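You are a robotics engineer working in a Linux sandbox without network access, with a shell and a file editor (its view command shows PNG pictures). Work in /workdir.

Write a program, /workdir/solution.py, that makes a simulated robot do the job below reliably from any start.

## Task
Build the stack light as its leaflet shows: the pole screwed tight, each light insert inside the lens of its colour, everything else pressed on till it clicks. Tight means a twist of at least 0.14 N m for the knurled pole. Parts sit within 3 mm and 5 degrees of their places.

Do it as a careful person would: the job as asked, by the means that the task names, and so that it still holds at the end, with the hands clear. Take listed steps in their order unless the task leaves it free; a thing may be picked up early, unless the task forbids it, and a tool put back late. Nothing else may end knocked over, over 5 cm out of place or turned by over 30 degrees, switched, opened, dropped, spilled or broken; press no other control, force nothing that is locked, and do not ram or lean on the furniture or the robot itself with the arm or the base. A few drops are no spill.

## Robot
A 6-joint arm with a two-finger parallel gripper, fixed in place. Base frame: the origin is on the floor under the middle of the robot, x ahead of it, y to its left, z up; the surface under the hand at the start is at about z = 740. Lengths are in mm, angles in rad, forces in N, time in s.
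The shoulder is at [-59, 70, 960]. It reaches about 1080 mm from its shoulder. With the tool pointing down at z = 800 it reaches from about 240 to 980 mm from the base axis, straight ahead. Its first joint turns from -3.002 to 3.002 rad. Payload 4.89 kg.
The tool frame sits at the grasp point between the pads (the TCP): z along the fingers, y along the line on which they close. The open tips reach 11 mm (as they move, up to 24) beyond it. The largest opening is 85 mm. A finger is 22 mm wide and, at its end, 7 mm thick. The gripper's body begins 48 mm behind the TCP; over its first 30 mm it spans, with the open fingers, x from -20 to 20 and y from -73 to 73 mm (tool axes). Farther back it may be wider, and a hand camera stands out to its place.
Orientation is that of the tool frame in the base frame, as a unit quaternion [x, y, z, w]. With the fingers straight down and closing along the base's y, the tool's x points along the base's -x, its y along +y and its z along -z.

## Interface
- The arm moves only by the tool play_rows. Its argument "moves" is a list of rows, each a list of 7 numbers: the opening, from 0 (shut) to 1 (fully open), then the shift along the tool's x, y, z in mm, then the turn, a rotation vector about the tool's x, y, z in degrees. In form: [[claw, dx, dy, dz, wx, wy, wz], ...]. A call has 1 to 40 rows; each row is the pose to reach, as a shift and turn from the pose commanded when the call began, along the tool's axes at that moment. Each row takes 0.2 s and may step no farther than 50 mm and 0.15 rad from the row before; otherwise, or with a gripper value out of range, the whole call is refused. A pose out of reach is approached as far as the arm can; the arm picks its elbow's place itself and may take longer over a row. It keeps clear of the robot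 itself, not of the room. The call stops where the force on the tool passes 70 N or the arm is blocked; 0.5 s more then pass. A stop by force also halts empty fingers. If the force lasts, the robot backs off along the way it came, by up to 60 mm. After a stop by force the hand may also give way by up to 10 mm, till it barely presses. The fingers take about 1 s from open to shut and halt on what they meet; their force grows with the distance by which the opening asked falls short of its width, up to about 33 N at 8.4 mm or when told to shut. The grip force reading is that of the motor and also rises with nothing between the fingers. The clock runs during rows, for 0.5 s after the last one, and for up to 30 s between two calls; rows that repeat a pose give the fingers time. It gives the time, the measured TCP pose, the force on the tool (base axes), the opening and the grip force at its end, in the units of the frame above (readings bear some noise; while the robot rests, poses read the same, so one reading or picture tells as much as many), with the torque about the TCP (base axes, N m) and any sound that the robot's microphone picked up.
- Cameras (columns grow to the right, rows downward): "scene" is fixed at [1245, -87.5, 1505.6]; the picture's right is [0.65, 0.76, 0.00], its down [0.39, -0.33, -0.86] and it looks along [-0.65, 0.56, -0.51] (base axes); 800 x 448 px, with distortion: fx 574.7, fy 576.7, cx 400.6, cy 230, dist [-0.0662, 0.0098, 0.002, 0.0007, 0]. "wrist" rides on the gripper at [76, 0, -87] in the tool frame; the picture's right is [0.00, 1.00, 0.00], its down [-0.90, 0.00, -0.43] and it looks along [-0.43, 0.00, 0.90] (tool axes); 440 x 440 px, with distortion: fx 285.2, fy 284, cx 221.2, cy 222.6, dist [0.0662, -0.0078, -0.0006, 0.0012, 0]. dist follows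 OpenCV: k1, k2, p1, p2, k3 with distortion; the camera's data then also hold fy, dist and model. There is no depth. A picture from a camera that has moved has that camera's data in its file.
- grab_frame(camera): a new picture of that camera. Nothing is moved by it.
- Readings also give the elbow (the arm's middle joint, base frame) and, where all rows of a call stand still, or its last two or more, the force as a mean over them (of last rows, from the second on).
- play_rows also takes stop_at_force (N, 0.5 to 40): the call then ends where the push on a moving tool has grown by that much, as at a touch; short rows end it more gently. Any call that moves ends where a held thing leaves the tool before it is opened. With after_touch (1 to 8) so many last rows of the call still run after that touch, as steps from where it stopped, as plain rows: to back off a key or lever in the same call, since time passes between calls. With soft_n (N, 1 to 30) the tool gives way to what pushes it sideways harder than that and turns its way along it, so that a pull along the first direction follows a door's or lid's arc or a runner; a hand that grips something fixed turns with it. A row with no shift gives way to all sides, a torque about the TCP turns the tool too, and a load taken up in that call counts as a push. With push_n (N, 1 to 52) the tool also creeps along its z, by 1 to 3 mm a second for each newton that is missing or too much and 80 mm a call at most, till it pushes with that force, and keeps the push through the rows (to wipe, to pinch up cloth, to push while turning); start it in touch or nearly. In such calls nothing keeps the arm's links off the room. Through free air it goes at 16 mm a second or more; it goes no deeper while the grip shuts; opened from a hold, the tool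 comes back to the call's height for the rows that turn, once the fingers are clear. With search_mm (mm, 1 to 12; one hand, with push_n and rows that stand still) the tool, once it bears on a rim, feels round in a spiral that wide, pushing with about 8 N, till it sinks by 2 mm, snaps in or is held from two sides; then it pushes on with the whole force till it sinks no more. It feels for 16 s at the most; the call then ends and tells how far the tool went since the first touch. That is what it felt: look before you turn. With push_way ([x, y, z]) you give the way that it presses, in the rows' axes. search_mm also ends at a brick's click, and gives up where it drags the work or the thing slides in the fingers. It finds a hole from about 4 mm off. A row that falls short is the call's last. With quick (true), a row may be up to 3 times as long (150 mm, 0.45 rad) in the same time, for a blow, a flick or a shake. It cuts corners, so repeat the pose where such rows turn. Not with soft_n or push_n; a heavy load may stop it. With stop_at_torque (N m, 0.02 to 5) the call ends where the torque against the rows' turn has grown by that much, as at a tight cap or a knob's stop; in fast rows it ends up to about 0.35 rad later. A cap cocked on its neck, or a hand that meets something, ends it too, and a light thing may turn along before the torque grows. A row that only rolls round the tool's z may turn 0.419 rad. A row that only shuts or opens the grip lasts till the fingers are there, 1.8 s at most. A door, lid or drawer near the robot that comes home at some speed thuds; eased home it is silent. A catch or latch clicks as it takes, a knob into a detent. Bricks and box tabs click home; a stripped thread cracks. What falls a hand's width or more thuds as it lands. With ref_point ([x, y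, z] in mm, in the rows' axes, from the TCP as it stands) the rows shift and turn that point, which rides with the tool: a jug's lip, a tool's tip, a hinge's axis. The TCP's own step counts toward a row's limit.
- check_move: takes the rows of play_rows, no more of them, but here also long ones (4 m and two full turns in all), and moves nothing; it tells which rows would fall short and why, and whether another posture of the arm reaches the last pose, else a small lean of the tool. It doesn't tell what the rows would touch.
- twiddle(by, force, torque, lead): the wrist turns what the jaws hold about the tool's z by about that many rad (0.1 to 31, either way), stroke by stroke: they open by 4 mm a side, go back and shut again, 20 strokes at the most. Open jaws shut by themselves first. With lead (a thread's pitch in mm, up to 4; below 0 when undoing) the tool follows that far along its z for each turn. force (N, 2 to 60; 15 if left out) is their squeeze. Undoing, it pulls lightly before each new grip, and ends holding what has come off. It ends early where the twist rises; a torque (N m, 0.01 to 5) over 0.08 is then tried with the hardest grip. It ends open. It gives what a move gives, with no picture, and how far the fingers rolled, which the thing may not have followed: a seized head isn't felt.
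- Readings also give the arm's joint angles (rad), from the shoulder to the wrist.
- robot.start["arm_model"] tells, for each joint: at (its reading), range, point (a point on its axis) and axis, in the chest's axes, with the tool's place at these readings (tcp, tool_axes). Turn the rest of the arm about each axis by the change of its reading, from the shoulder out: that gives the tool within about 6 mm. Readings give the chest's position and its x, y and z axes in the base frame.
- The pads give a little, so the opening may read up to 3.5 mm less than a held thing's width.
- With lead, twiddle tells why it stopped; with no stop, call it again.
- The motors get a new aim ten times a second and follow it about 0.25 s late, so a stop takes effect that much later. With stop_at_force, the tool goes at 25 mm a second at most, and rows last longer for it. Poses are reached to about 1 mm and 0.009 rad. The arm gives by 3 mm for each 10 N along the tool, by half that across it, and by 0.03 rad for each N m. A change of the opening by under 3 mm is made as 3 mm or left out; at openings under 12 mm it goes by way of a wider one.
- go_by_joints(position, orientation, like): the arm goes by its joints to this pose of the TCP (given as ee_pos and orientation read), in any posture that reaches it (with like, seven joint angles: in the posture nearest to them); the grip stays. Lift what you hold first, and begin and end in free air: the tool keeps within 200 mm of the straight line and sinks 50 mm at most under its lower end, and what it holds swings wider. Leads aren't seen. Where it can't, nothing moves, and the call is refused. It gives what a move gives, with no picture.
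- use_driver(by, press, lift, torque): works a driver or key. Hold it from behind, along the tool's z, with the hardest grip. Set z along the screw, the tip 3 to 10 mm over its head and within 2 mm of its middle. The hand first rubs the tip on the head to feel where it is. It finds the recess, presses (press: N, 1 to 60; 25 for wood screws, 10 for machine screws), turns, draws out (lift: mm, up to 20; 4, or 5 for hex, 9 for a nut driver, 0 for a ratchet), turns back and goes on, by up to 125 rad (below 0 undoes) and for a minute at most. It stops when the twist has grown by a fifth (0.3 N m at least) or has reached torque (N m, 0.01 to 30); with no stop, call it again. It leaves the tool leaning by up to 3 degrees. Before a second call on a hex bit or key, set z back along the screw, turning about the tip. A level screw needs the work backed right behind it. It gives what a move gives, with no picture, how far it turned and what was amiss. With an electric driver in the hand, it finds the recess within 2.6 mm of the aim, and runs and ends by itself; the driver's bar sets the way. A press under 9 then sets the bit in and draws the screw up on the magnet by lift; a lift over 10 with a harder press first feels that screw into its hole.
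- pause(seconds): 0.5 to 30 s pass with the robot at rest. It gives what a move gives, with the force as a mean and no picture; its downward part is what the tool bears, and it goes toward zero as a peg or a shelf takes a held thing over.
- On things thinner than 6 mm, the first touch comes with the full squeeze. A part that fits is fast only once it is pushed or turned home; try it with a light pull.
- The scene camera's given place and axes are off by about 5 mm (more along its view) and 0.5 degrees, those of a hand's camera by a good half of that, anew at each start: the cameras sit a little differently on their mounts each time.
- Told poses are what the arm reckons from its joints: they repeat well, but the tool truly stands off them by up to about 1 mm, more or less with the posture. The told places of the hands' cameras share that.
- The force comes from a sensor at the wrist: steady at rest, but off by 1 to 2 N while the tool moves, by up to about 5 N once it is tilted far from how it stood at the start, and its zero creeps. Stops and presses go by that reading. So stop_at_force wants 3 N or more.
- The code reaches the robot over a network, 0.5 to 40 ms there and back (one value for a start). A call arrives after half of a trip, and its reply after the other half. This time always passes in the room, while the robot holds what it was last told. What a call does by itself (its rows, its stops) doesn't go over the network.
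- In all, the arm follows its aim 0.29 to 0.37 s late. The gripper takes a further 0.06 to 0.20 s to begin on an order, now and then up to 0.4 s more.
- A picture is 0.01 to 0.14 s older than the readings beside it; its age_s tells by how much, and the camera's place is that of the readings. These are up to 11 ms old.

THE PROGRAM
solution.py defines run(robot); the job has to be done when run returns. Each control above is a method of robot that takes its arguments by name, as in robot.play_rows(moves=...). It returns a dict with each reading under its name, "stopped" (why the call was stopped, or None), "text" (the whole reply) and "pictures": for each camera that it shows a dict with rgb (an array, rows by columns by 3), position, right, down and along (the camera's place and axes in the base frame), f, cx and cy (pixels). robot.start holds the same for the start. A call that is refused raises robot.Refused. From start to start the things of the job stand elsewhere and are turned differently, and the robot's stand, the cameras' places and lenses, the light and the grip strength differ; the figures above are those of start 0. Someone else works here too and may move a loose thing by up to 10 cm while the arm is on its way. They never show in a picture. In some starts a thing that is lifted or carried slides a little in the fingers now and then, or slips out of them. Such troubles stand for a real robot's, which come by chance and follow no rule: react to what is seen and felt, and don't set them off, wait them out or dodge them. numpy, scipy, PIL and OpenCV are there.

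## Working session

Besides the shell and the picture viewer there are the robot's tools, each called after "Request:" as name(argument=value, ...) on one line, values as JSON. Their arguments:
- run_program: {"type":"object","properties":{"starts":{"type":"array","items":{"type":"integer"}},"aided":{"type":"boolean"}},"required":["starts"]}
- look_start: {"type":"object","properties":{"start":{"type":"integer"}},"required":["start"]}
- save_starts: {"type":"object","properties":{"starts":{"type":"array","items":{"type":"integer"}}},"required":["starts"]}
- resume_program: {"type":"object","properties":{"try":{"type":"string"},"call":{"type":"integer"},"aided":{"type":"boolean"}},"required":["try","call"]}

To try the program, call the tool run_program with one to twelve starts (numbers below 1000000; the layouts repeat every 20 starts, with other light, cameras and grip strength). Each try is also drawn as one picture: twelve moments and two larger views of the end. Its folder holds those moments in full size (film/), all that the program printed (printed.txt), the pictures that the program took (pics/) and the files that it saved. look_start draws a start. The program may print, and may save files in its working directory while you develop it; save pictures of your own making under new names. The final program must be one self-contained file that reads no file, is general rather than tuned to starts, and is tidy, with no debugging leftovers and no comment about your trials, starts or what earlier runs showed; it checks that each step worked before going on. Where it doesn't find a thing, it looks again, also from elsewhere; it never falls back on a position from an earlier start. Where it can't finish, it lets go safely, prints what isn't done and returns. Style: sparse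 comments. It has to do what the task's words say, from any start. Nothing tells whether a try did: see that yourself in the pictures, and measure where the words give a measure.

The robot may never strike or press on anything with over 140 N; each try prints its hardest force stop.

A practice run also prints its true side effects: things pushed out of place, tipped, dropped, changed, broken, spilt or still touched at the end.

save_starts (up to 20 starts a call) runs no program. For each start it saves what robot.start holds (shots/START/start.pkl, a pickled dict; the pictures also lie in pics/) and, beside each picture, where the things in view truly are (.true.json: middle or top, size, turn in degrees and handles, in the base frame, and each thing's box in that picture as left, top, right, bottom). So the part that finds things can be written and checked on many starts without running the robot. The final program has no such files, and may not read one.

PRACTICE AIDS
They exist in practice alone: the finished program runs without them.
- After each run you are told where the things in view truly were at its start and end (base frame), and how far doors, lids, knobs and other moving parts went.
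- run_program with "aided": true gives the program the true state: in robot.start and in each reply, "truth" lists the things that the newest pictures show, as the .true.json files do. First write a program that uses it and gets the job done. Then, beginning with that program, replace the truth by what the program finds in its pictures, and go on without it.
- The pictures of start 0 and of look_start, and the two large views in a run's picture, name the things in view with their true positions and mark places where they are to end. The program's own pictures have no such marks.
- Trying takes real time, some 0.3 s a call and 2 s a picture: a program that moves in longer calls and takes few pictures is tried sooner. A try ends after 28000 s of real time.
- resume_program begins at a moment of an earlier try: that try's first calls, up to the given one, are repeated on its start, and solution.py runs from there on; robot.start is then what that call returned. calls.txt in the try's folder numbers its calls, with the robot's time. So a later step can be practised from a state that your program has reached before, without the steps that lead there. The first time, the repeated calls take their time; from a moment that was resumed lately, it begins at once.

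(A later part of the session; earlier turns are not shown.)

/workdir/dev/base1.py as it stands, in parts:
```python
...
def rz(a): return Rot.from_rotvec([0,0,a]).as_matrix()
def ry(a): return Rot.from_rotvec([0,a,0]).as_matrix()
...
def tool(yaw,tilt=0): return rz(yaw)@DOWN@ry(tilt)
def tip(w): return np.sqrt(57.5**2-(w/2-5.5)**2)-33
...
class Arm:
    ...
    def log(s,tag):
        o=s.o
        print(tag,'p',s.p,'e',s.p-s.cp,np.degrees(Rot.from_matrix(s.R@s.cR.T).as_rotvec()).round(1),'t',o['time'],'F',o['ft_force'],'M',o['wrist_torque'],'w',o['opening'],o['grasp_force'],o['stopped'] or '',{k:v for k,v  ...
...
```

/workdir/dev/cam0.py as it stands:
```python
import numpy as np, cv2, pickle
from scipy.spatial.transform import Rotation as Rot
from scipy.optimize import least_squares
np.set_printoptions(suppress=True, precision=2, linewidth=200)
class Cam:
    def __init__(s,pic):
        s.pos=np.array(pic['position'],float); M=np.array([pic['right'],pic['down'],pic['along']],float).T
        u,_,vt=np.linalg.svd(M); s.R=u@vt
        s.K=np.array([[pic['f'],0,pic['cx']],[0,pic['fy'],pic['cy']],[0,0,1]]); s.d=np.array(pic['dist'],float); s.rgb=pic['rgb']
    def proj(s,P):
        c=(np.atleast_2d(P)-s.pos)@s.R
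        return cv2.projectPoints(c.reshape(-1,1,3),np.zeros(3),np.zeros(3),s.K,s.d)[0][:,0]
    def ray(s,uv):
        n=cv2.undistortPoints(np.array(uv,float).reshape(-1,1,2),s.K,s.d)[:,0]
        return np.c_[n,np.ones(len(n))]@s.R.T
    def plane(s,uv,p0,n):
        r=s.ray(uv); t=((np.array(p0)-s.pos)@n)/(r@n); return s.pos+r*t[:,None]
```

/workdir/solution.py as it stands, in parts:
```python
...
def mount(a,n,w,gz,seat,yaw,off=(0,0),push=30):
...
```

View /workdir/view/a.png

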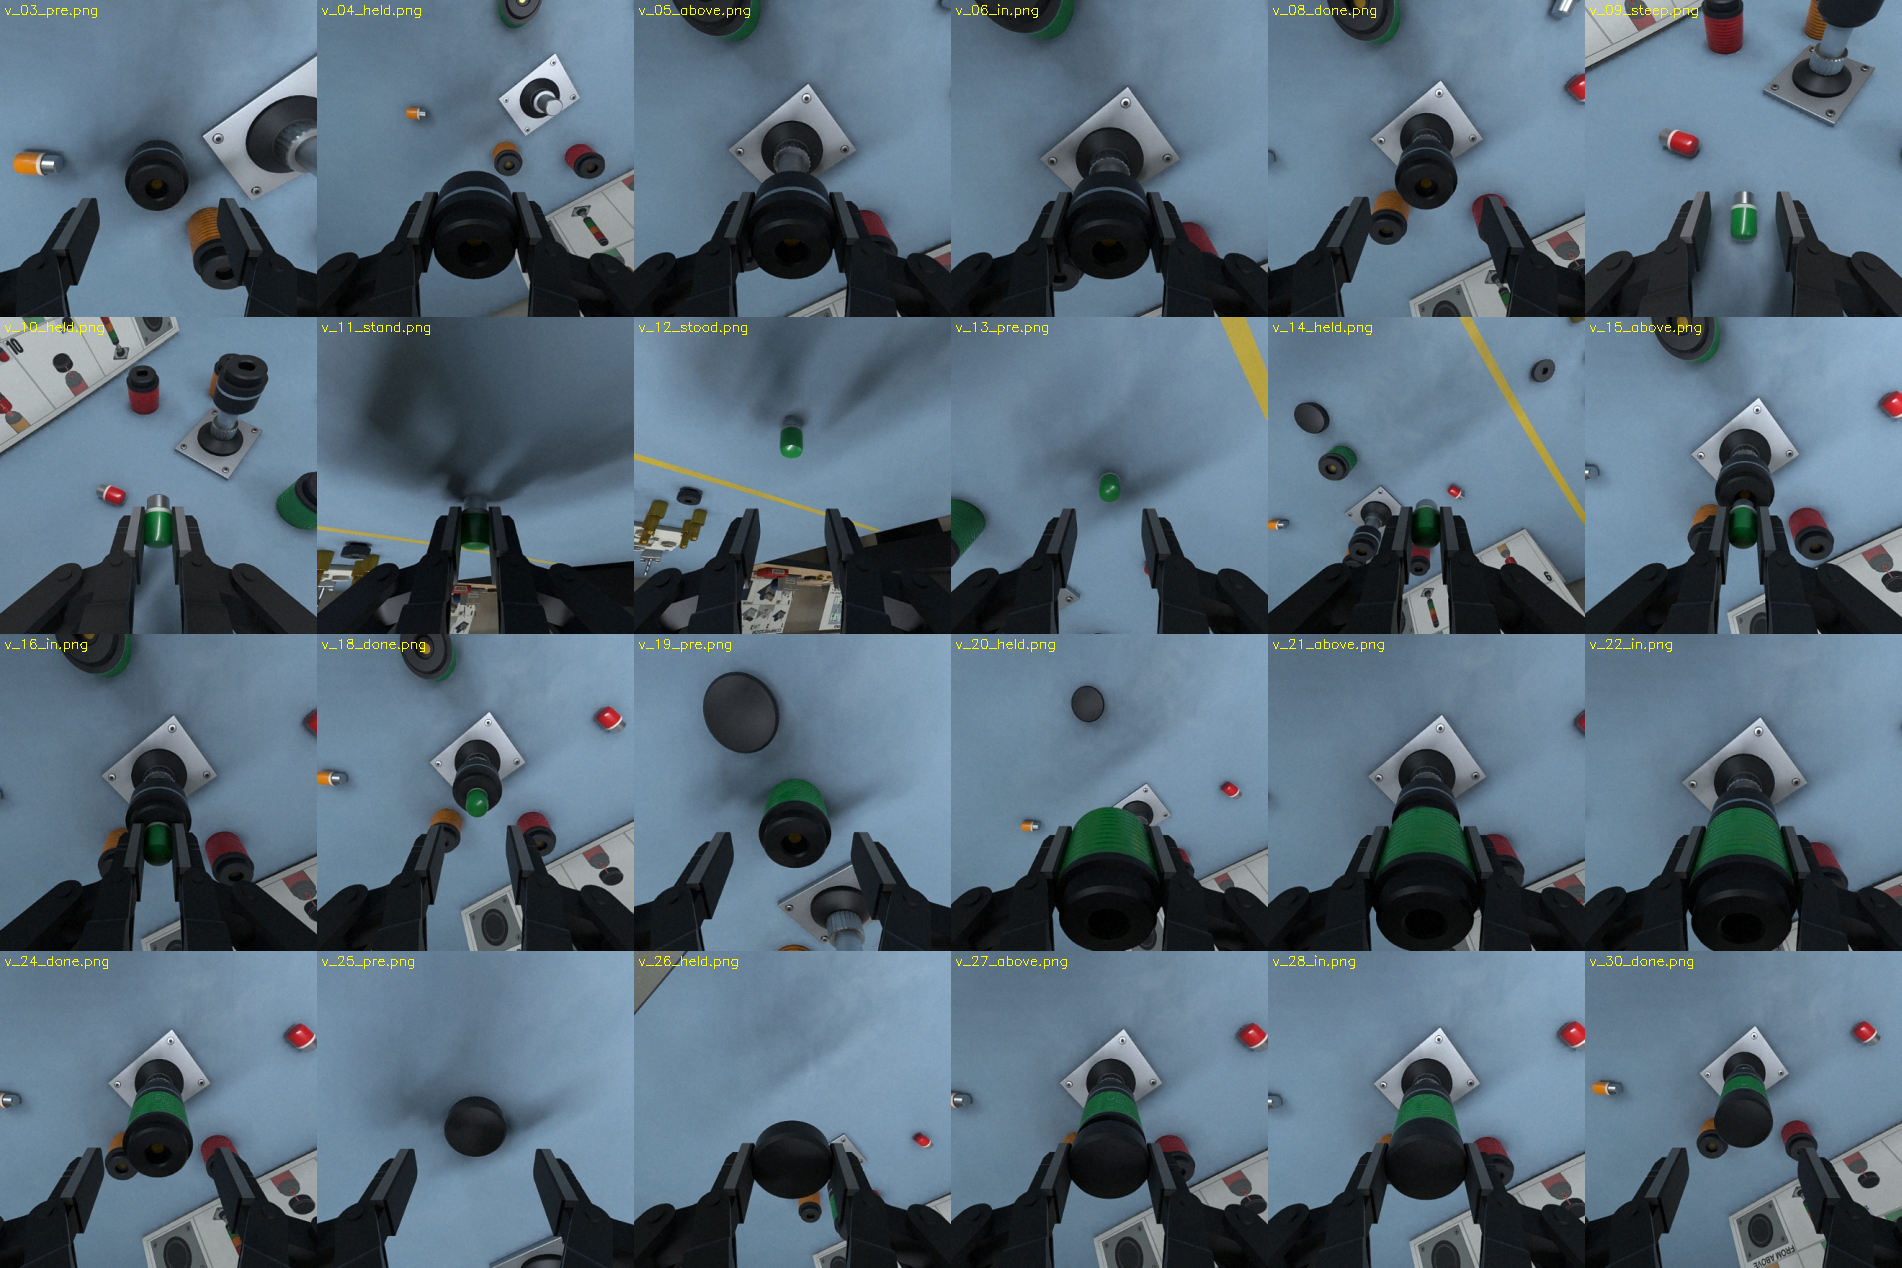

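```bash
cd /workdir
python3 - <<'EOF'
exec(open('dev/cam0.py').read())
import json
FO={}
allp=[]
for i in range(20):
    T=json.load(open(f'shots/{i}/pics/000_scene.true.json'))['things']+json.load(open(f'shots/{i}/pics/000_wrist.true.json'))['things']
    n=[t for t in T if 'thumb' in t['name']]; l=[t for t in T if 'stack light leaf' in t['name']]
    if n: a=np.radians(n[0]['yaw']+90); R=np.array([[np.cos(a),-np.sin(a)],[np.sin(a),np.cos(a)]]); f=np.array(n[0]['centre'][:2])+R@[358,30]
    elif l: a=np.radians(l[0]['yaw']); R=np.array([[np.cos(a),-np.sin(a)],[np.sin(a),np.cos(a)]]); f=np.array(l[0]['centre'][:2])-R@[0,309]
    else: print(i,'none'); continue
    if l: print(l[0])
    FO[i]=(f,a); print(i,f,round(np.degrees(a)),'r',round(np.hypot(f[0]-60,f[1])),end=' | ')
    seen=set()
    for t in T:
        if any(k in t['name'] for k in('cup','nut','leaf')) or t['name'] in seen: continue
        seen.add(t['name']); allp.append([*((np.array(t['centre'][:2])-f)@R),np.hypot(t['centre'][0]-60,t['centre'][1])])
allp=np.array(allp); print('\n',allp.min(0),allp.max(0)); pickle.dump(FO,open('dev/feet.pkl','wb'))
# rectified scene views in the table frame
ims=[]
for i in (0,3,7,9):
    f,a=FO[i]; R=np.array([[np.cos(a),-np.sin(a)],[np.sin(a),np.cos(a)]])
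    c=Cam(pickle.load(open(f'shots/{i}/start.pkl','rb'))['pictures']['scene'])
    X,Y=np.meshgrid(np.arange(-700,700,2.),np.arange(500,-500,-2.))
    P=np.c_[np.c_[X.ravel(),Y.ravel()]@R.T+f,np.full(X.size,740.)]
    uv=c.proj(P).astype(np.float32).reshape(*X.shape,2)
    im=cv2.remap(c.rgb[...,::-1].copy(),uv[...,0],uv[...,1],cv2.INTER_LINEAR)
    for k in range(0,700,50): cv2.line(im,(k,0),(k,500),(255,255,255) if k==350 else (90,90,90),1); cv2.line(im,(0,k),(700,k),(255,255,255) if k==250 else (90,90,90),1)
    if i==0:
        for p in allp: cv2.circle(im,(int(350+p[0]/2),int(250-p[1]/2)),2,(255,0,255),-1)
    ims.append(im)
cv2.imwrite('view/a.png',np.vstack([np.hstack(ims[:2]),np.hstack(ims[2:])]))
# leaflet corners by triangulation
def tri(obs):
    M=np.zeros((3,3));v=np.zeros(3)
    for i,p in obs:
        f,a=FO[i]; R=Rot.from_rotvec([0,0,a]).as_matrix()
        c=Cam(pickle.load(open(f'shots/{i}/start.pkl','rb'))['pictures']['scene'])
        r=R.T@c.ray([p])[0]; r/=np.linalg.norm(r); P=np.eye(3)-np.outer(r,r); M+=P; v+=P@(R.T@(c.pos-[*f,740]))
    return np.linalg.solve(M,v)
print('TL',tri([(0,(461,108)),(1,(602,72)),(7,(91,186)),(8,(201,132)),(3,(475,66))]))
print('TR',tri([(0,(597,155)),(1,(795,174)),(7,(221,99)),(8,(388,40)),(3,(648,133))]))
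print('BL',tri([(0,(419,210)),(1,(514,211)),(7,(214,324)),(8,(277,276)),(3,(417,195))]))
print('BR',tri([(0,(542,278)),(1,(645,359)),(7,(298,208)),(8,(436,172)),(3,(565,291))]))
print('valve',tri([(0,(474,59)),(7,(48,104)),(8,(176,58)),(6,(543,65))]))
EOF
```

```text
0 [420. 625.] 0 r 721 | 1 [370. 625.] 0 r 698 | 2 [470. 625.] 0 r 747 | 3 [320. 575.] 0 r 631 | 4 [270. 725.] 0 r 755 | 5 [370. 575.] 0 r 653 | 6 [320. 625.] 0 r 677 | 7 none
8 none
9 [491.36 534.07] -45 r 687 | 10 none
{'name': 'stack light leaflet', 'centre': [857.0, -283.0, 873.0], 'size': [420.0, 193.0, 265.0], 'yaw': -88.0, 'tilt': 0, 'foot_top_z': [740.0, 1005.0], 'box': [425, 59, 662, 282]}
11 [ 548.19 -293.78] -88 r 570 | 12 [470. 675.] 0 r 790 | 13 [370. 725.] 0 r 788 | 14 [320. 675.] 0 r 723 | 15 [270. 575.] 0 r 612 | 16 none
17 [420. 575.] 0 r 678 | 18 [420. 725.] 0 r 809 | {'name': 'stack light leaflet', 'centre': [447.0, 889.0, 873.0], 'size': [420.0, 193.0, 265.0], 'yaw': -8.0, 'tilt': 0, 'foot_top_z': [740.0, 1005.0], 'box': [100, 41, 317, 291]}
19 [370. 625.] 0 r 698 | 
 [-349.   -239.    307.31] [ 340.08  209.   1024.82]
Traceback (most recent call last):
  File "<stdin>", line 21, in <module>
KeyError: 7
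```

View /workdir/view/a.png

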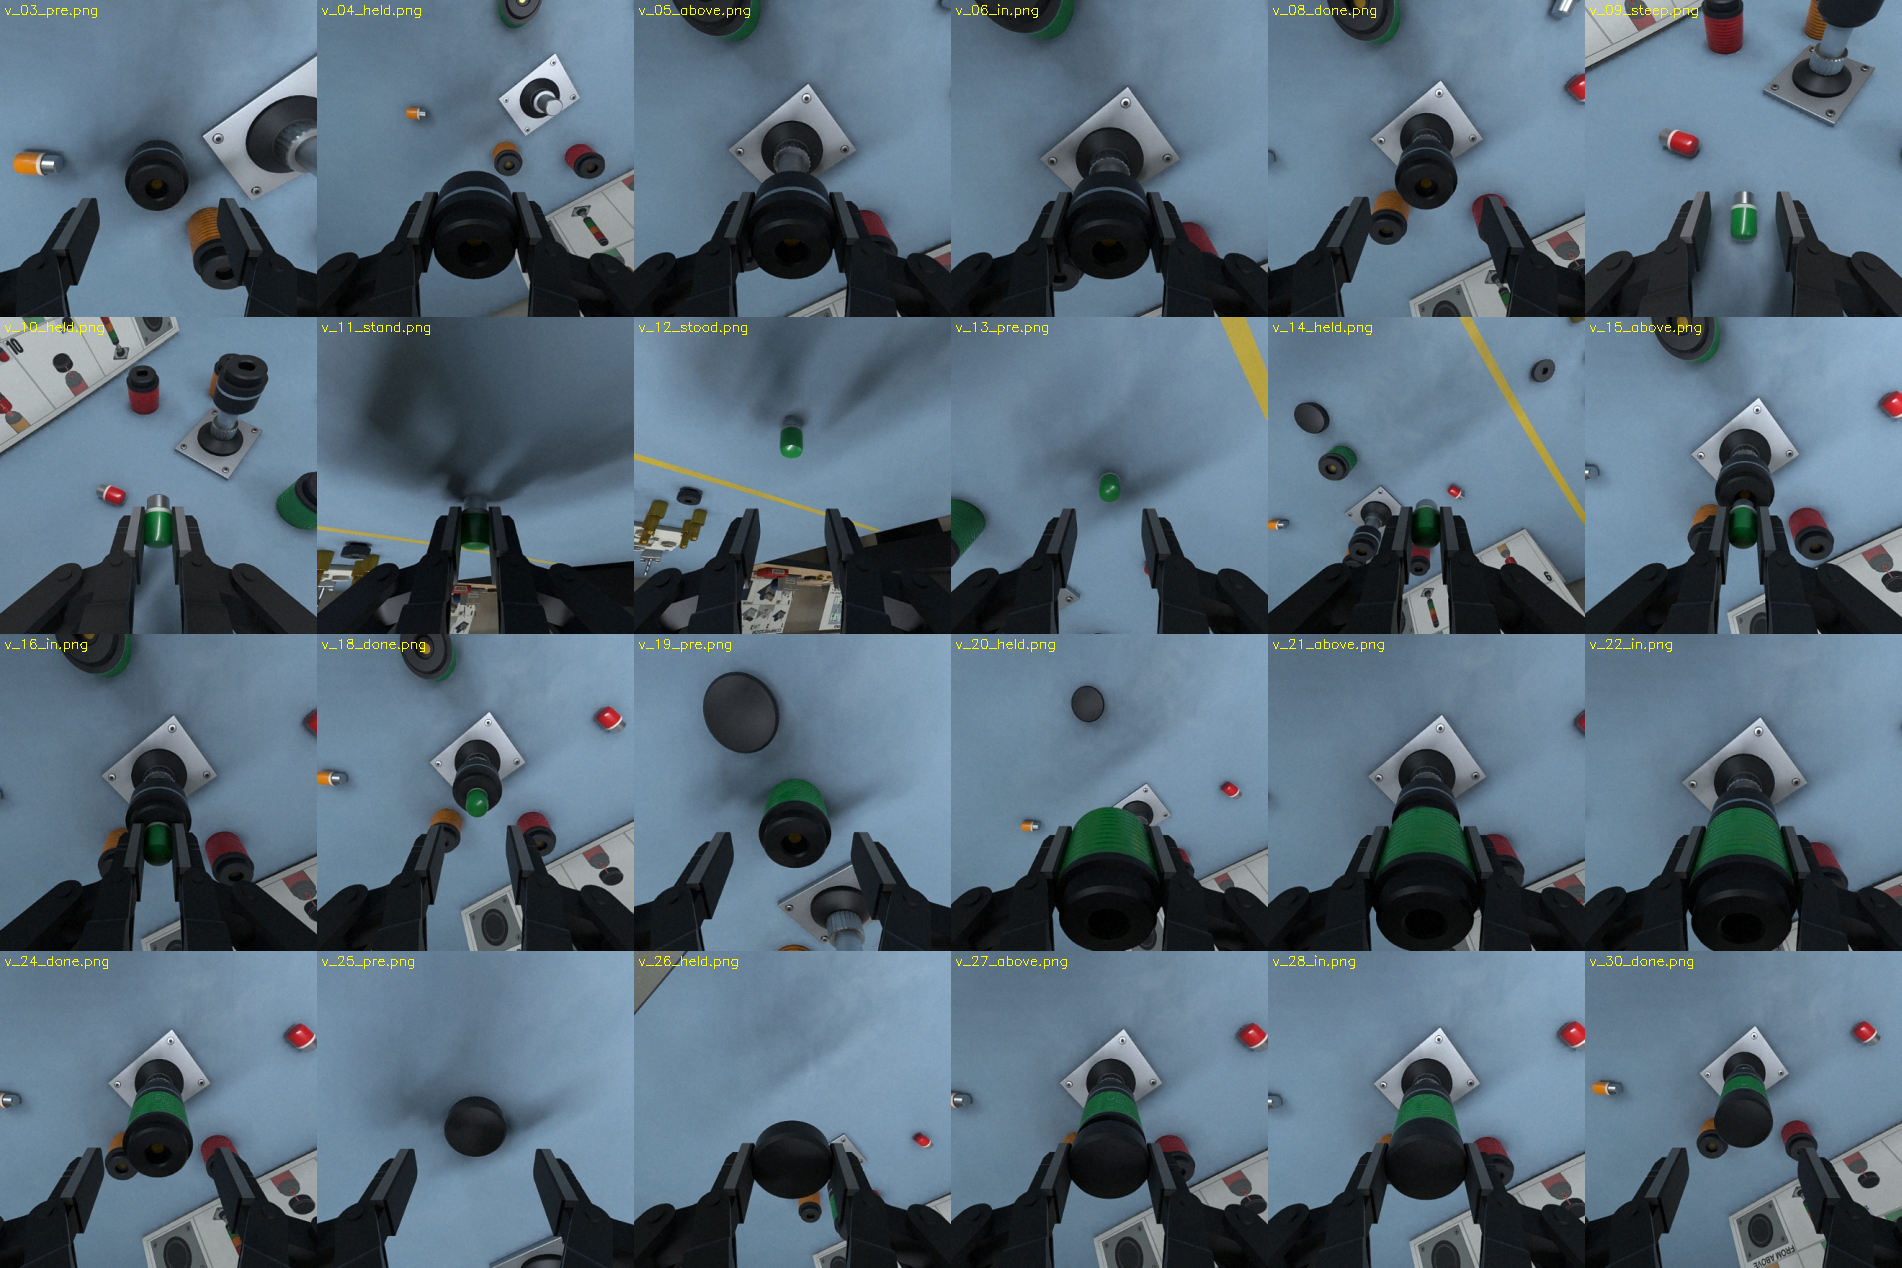

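```bash
cd /workdir; python3 - <<'EOF'
exec(open('dev/cam0.py').read())
FO=pickle.load(open('dev/feet.pkl','rb'))
ims=[]
for i in (3,19):
    f,a=FO[i]; R=np.array([[np.cos(a),-np.sin(a)],[np.sin(a),np.cos(a)]])
    c=Cam(pickle.load(open(f'shots/{i}/start.pkl','rb'))['pictures']['scene'])
    X,Y=np.meshgrid(np.arange(-700,700,2.),np.arange(500,-500,-2.))
    P=np.c_[np.c_[X.ravel(),Y.ravel()]@R.T+f,np.full(X.size,740.)]
    uv=c.proj(P).astype(np.float32).reshape(*X.shape,2)
    im=cv2.remap(c.rgb[...,::-1].copy(),uv[...,0],uv[...,1],cv2.INTER_LINEAR)
    for k in range(0,700,50): cv2.line(im,(k,0),(k,500),(255,255,255) if k==350 else (90,90,90),1); cv2.line(im,(0,k),(700,k),(255,255,255) if k==250 else (90,90,90),1)
    ims.append(im)
cv2.imwrite('view/c.png',np.hstack(ims))
def tri(obs):
    M=np.zeros((3,3));v=np.zeros(3)
    for i,p in obs:
        f,a=FO[i]; R=Rot.from_rotvec([0,0,a]).as_matrix()
        c=Cam(pickle.load(open(f'shots/{i}/start.pkl','rb'))['pictures']['scene'])
        r=R.T@c.ray([p])[0]; r/=np.linalg.norm(r); P=np.eye(3)-np.outer(r,r); M+=P; v+=P@(R.T@(c.pos-[*f,740]))
    return np.linalg.solve(M,v)
print('TL',tri([(0,(461,108)),(1,(602,72)),(3,(475,66)),(4,(494,21)),(5,(406,77))]))
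print('TR',tri([(0,(597,155)),(1,(795,174)),(3,(648,133)),(4,(657,121)),(5,(606,152))]))
print('BL',tri([(0,(419,210)),(1,(514,211)),(3,(417,195)),(4,(437,140)),(5,(363,216))]))
print('BR',tri([(0,(542,278)),(1,(645,359)),(3,(565,291)),(4,(565,244)),(5,(540,309))]))
print('valve',tri([(0,(474,59)),(6,(543,65)),(12,(530,7)),(15,(455,72)),(17,(604,48))]))
print('leaf2 TR',tri([(0,(413,91)),(1,(549,35)),(3,(416,37)),(5,(333,34))]),'BR',tri([(0,(376,185)),(1,(477,168)),(3,(368,158)),(5,(300,177))]))
EOF
```

```text
TL [-212.18  363.04  259.83]
TR [201.35 378.5  255.3 ]
BL [-201.88  208.4     2.66]
BR [204.   228.91 -10.63]
valve [-165.02  359.9   404.78]
leaf2 TR [-407.59  359.67  277.6 ] BR [-396.28  210.57    7.99]
```

View /workdir/view/c.png

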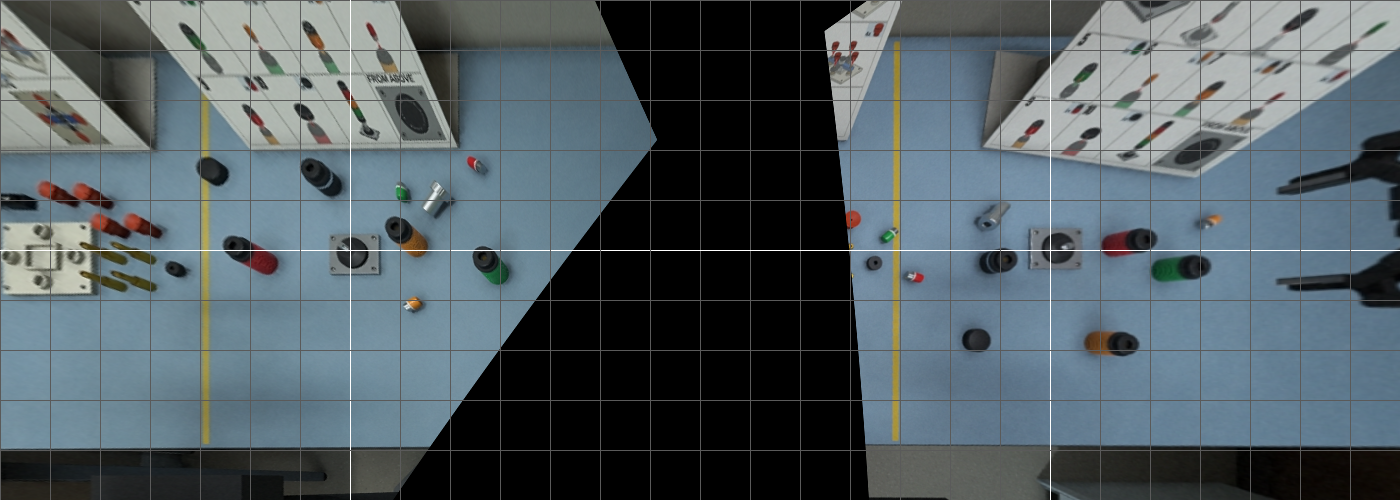

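```bash
cd /workdir
python3 - <<'EOF'
exec(open('dev/cam0.py').read())
import json,collections
FO=pickle.load(open('dev/feet.pkl','rb'))
D=collections.defaultdict(list); tabs=[]
for i in range(20):
  d=pickle.load(open(f'shots/{i}/start.pkl','rb'))
  for cn in ('scene','wrist'):
    c=Cam(d['pictures'][cn]); im=cv2.GaussianBlur(c.rgb.astype(np.float32),(0,0),.7)+6
    lg=np.log(im); br=lg[...,2]-lg[...,0]
    m=(br>.12)&(br<.7)&(im.mean(2)>60); t=np.median(lg[m],0); tabs.append([*np.exp(t),t[0]-t[1],t[2]-t[1]])
    f=np.dstack([lg[...,0]-lg[...,1]-t[0]+t[1],lg[...,2]-lg[...,1]-t[2]+t[1],lg.mean(2)-t.mean()])
    D['table'].append(f[m][::50])
    for T in json.load(open(f'shots/{i}/pics/000_{cn}.true.json'))['things']:
        x0,y0,x1,y1=T['box']; w,h=x1-x0,y1-y0
        if w<8 or h<8: continue
        q=f[y0+h//5:y1-h//5,x0+w//5:x1-w//5].reshape(-1,3); n=T['name']
        if any(k in n for k in('red','green','orange','brass')): q=q[np.hypot(q[:,0]-.1,q[:,1]+.1)>.5]
        D[n].append(q)
    if i in FO:
        ff,a=FO[i]; R=Rot.from_rotvec([0,0,a]).as_matrix()
        for n,P in (('tape',[[-297,y,0] for y in range(-300,300,10)]),('paper',[[x,290,131] for x in range(-150,150,7)]),('plate',[[x,y,5] for x in(-38,38) for y in range(-15,15,3)])):
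            if cn=='scene' and n!='paper': continue
            uv=c.proj(np.array(P)@R.T+[*ff,740]).round().astype(int); ok=(uv>0).all(1)&(uv[:,0]<im.shape[1])&(uv[:,1]<(260 if cn=='wrist' else 440))
            D[n].append(f[uv[ok,1],uv[ok,0]])
tabs=np.array(tabs); print('table',tabs.min(0),tabs.max(0))
for n,v in D.items():
    v=np.vstack(v); 
    if len(v)==0: continue
    hue=np.degrees(np.arctan2(-(v[:,1]+.13),v[:,0]-.2))
    print('%-22s'%n,len(v),*[np.percentile(x,[3,25,50,75,97]).round(2) for x in v.T],np.percentile(hue,[3,50,97]).round())
EOF
```

```text
Traceback (most recent call last):
  File "<stdin>", line 14, in <module>
KeyError: 'box'
```

```bash
cd /workdir; cat > dev/stats.py <<'EOF'
exec(open('dev/cam0.py').read())
import json,collections
FO=pickle.load(open('dev/feet.pkl','rb'))
D=collections.defaultdict(list); tabs=[]
for i in range(20):
  d=pickle.load(open(f'shots/{i}/start.pkl','rb'))
  for cn in ('scene','wrist'):
    c=Cam(d['pictures'][cn]); im=cv2.GaussianBlur(c.rgb.astype(np.float32),(0,0),.7)+6
    lg=np.log(im); br=lg[...,2]-lg[...,0]
    m=(br>.12)&(br<.7)&(im.mean(2)>60); t=np.median(lg[m],0); tabs.append([*np.exp(t),t[0]-t[1],t[2]-t[1]])
    f=np.dstack([lg[...,0]-lg[...,1]-t[0]+t[1],lg[...,2]-lg[...,1]-t[2]+t[1],lg.mean(2)-t.mean()])
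    D['table'].append(f[m][::50])
    for T in json.load(open(f'shots/{i}/pics/000_{cn}.true.json'))['things']:
        if 'box' not in T: continue
        x0,y0,x1,y1=T['box']; w,h=x1-x0,y1-y0
        if w<8 or h<8: continue
        q=f[y0+h//5:y1-h//5,x0+w//5:x1-w//5].reshape(-1,3); n=T['name']
        if any(k in n for k in('red','green','orange','brass')): q=q[np.hypot(q[:,0]-.1,q[:,1]+.1)>.5]
        D[n].append(q)
    if i in FO:
        ff,a=FO[i]; R=Rot.from_rotvec([0,0,a]).as_matrix()
        for n,P in (('tape',[[-297,y,0] for y in range(-300,300,10)]),('paper',[[x,290,131] for x in range(-150,150,7)]),('plate',[[x,y,5] for x in(-38,38) for y in range(-15,15,3)])):
            if cn=='scene' and n!='paper': continue
            uv=c.proj(np.array(P)@R.T+[*ff,740]).round().astype(int); ok=(uv>0).all(1)&(uv[:,0]<im.shape[1])&(uv[:,1]<(260 if cn=='wrist' else 440))
            q=f[uv[ok,1],uv[ok,0]]
            D[n].append(q[q[:,1]<-.6] if n=='tape' else q)
tabs=np.array(tabs); print('table',tabs.min(0),tabs.max(0))
for n,v in D.items():
    v=np.vstack(v); 
    if len(v)==0: continue
    hue=np.degrees(np.arctan2(-(v[:,1]+.13),v[:,0]-.2))
    print('%-22s'%n,len(v),*[np.percentile(x,[3,25,50,75,97]).round(2) for x in v.T],np.percentile(hue,[3,50,97]).round())
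EOF
python3 dev/stats.py
```

```text
table [ 87.18 104.05 115.36  -0.24   0.06] [138.83 163.39 179.14  -0.14   0.15]
table                  112003 [-0.03 -0.01  0.    0.01  0.05] [-0.05 -0.01 -0.    0.01  0.02] [-0.42 -0.08 -0.    0.05  0.12] [-154. -147. -142.]
knurled pole           12313 [-0.03  0.03  0.1   0.15  0.17] [-0.13 -0.1  -0.07 -0.01  0.03] [-0.98 -0.37 -0.22 -0.02  0.53] [-171. -146.  -33.]
black terminal base    13330 [-0.06  0.04  0.13  0.16  0.27] [-0.4  -0.09 -0.06 -0.01  0.05] [-1.85 -1.41 -1.08 -0.82 -0.43] [-161. -138.  102.]
green light insert     1822 [-1.1  -0.91 -0.71 -0.5  -0.31] [-0.8  -0.7  -0.61 -0.52 -0.38] [-1.04 -0.7  -0.53 -0.33 -0.06] [148. 152. 160.]
green lens             5765 [-1.07 -0.91 -0.81 -0.64 -0.35] [-0.7  -0.62 -0.57 -0.49 -0.33] [-1.35 -1.1  -1.   -0.89 -0.65] [149. 157. 163.]
orange light insert    1800 [0.47 0.56 0.62 0.66 0.71] [-1.34 -1.03 -0.83 -0.64 -0.47] [-0.69 -0.39 -0.19 -0.03  0.18] [49. 59. 68.]
orange lens            5555 [0.5  0.58 0.63 0.65 0.69] [-1.1  -0.89 -0.77 -0.64 -0.45] [-1.1  -0.78 -0.68 -0.6  -0.46] [45. 56. 64.]
red light insert       2020 [0.63 0.93 1.19 1.43 1.65] [-0.11 -0.08 -0.05 -0.01  0.04] [-1.03 -0.73 -0.52 -0.25  0.12] [-13.  -5.  -1.]
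red lens               4923 [0.6  0.98 1.18 1.3  1.45] [-0.08  0.01  0.03  0.04  0.07] [-1.26 -1.   -0.9  -0.81 -0.61] [-16.  -9.  -4.]
black top cover        11801 [0.01 0.14 0.15 0.16 0.18] [-0.1  -0.08 -0.07 -0.06  0.  ] [-1.57 -1.02 -0.9  -0.75 -0.46] [-155. -131. -108.]
brass cup holder       7050 [0.22 0.28 0.34 0.39 0.46] [-1.38 -1.02 -0.9  -0.77 -0.61] [-1.11 -0.92 -0.79 -0.44  0.23] [75. 80. 88.]
red suction cup        6372 [0.88 1.02 1.09 1.16 1.23] [-0.64 -0.53 -0.44 -0.36 -0.22] [-1.44 -0.87 -0.61 -0.5  -0.34] [ 8. 19. 27.]
paper                  688 [0.14 0.17 0.18 0.18 0.21] [-0.16 -0.15 -0.14 -0.14 -0.12] [-0.44  0.27  0.31  0.34  0.38] [-174.  151.  176.]
black thumb nut        4292 [-0.01  0.11  0.15  0.16  0.18] [-0.1  -0.08 -0.07 -0.05  0.02] [-1.7  -1.   -0.74 -0.48 -0.32] [-154. -133. -112.]
plate                  80 [0.   0.14 0.15 0.16 0.16] [-0.1  -0.09 -0.08 -0.08 -0.  ] [-1.12  0.06  0.19  0.29  0.56] [-162. -139. -127.]
stack light leaflet    77751 [0.01 0.16 0.17 0.17 0.24] [-0.2  -0.15 -0.14 -0.13 -0.02] [-1.62  0.02  0.26  0.32  0.35] [-178.  147.  178.]
```

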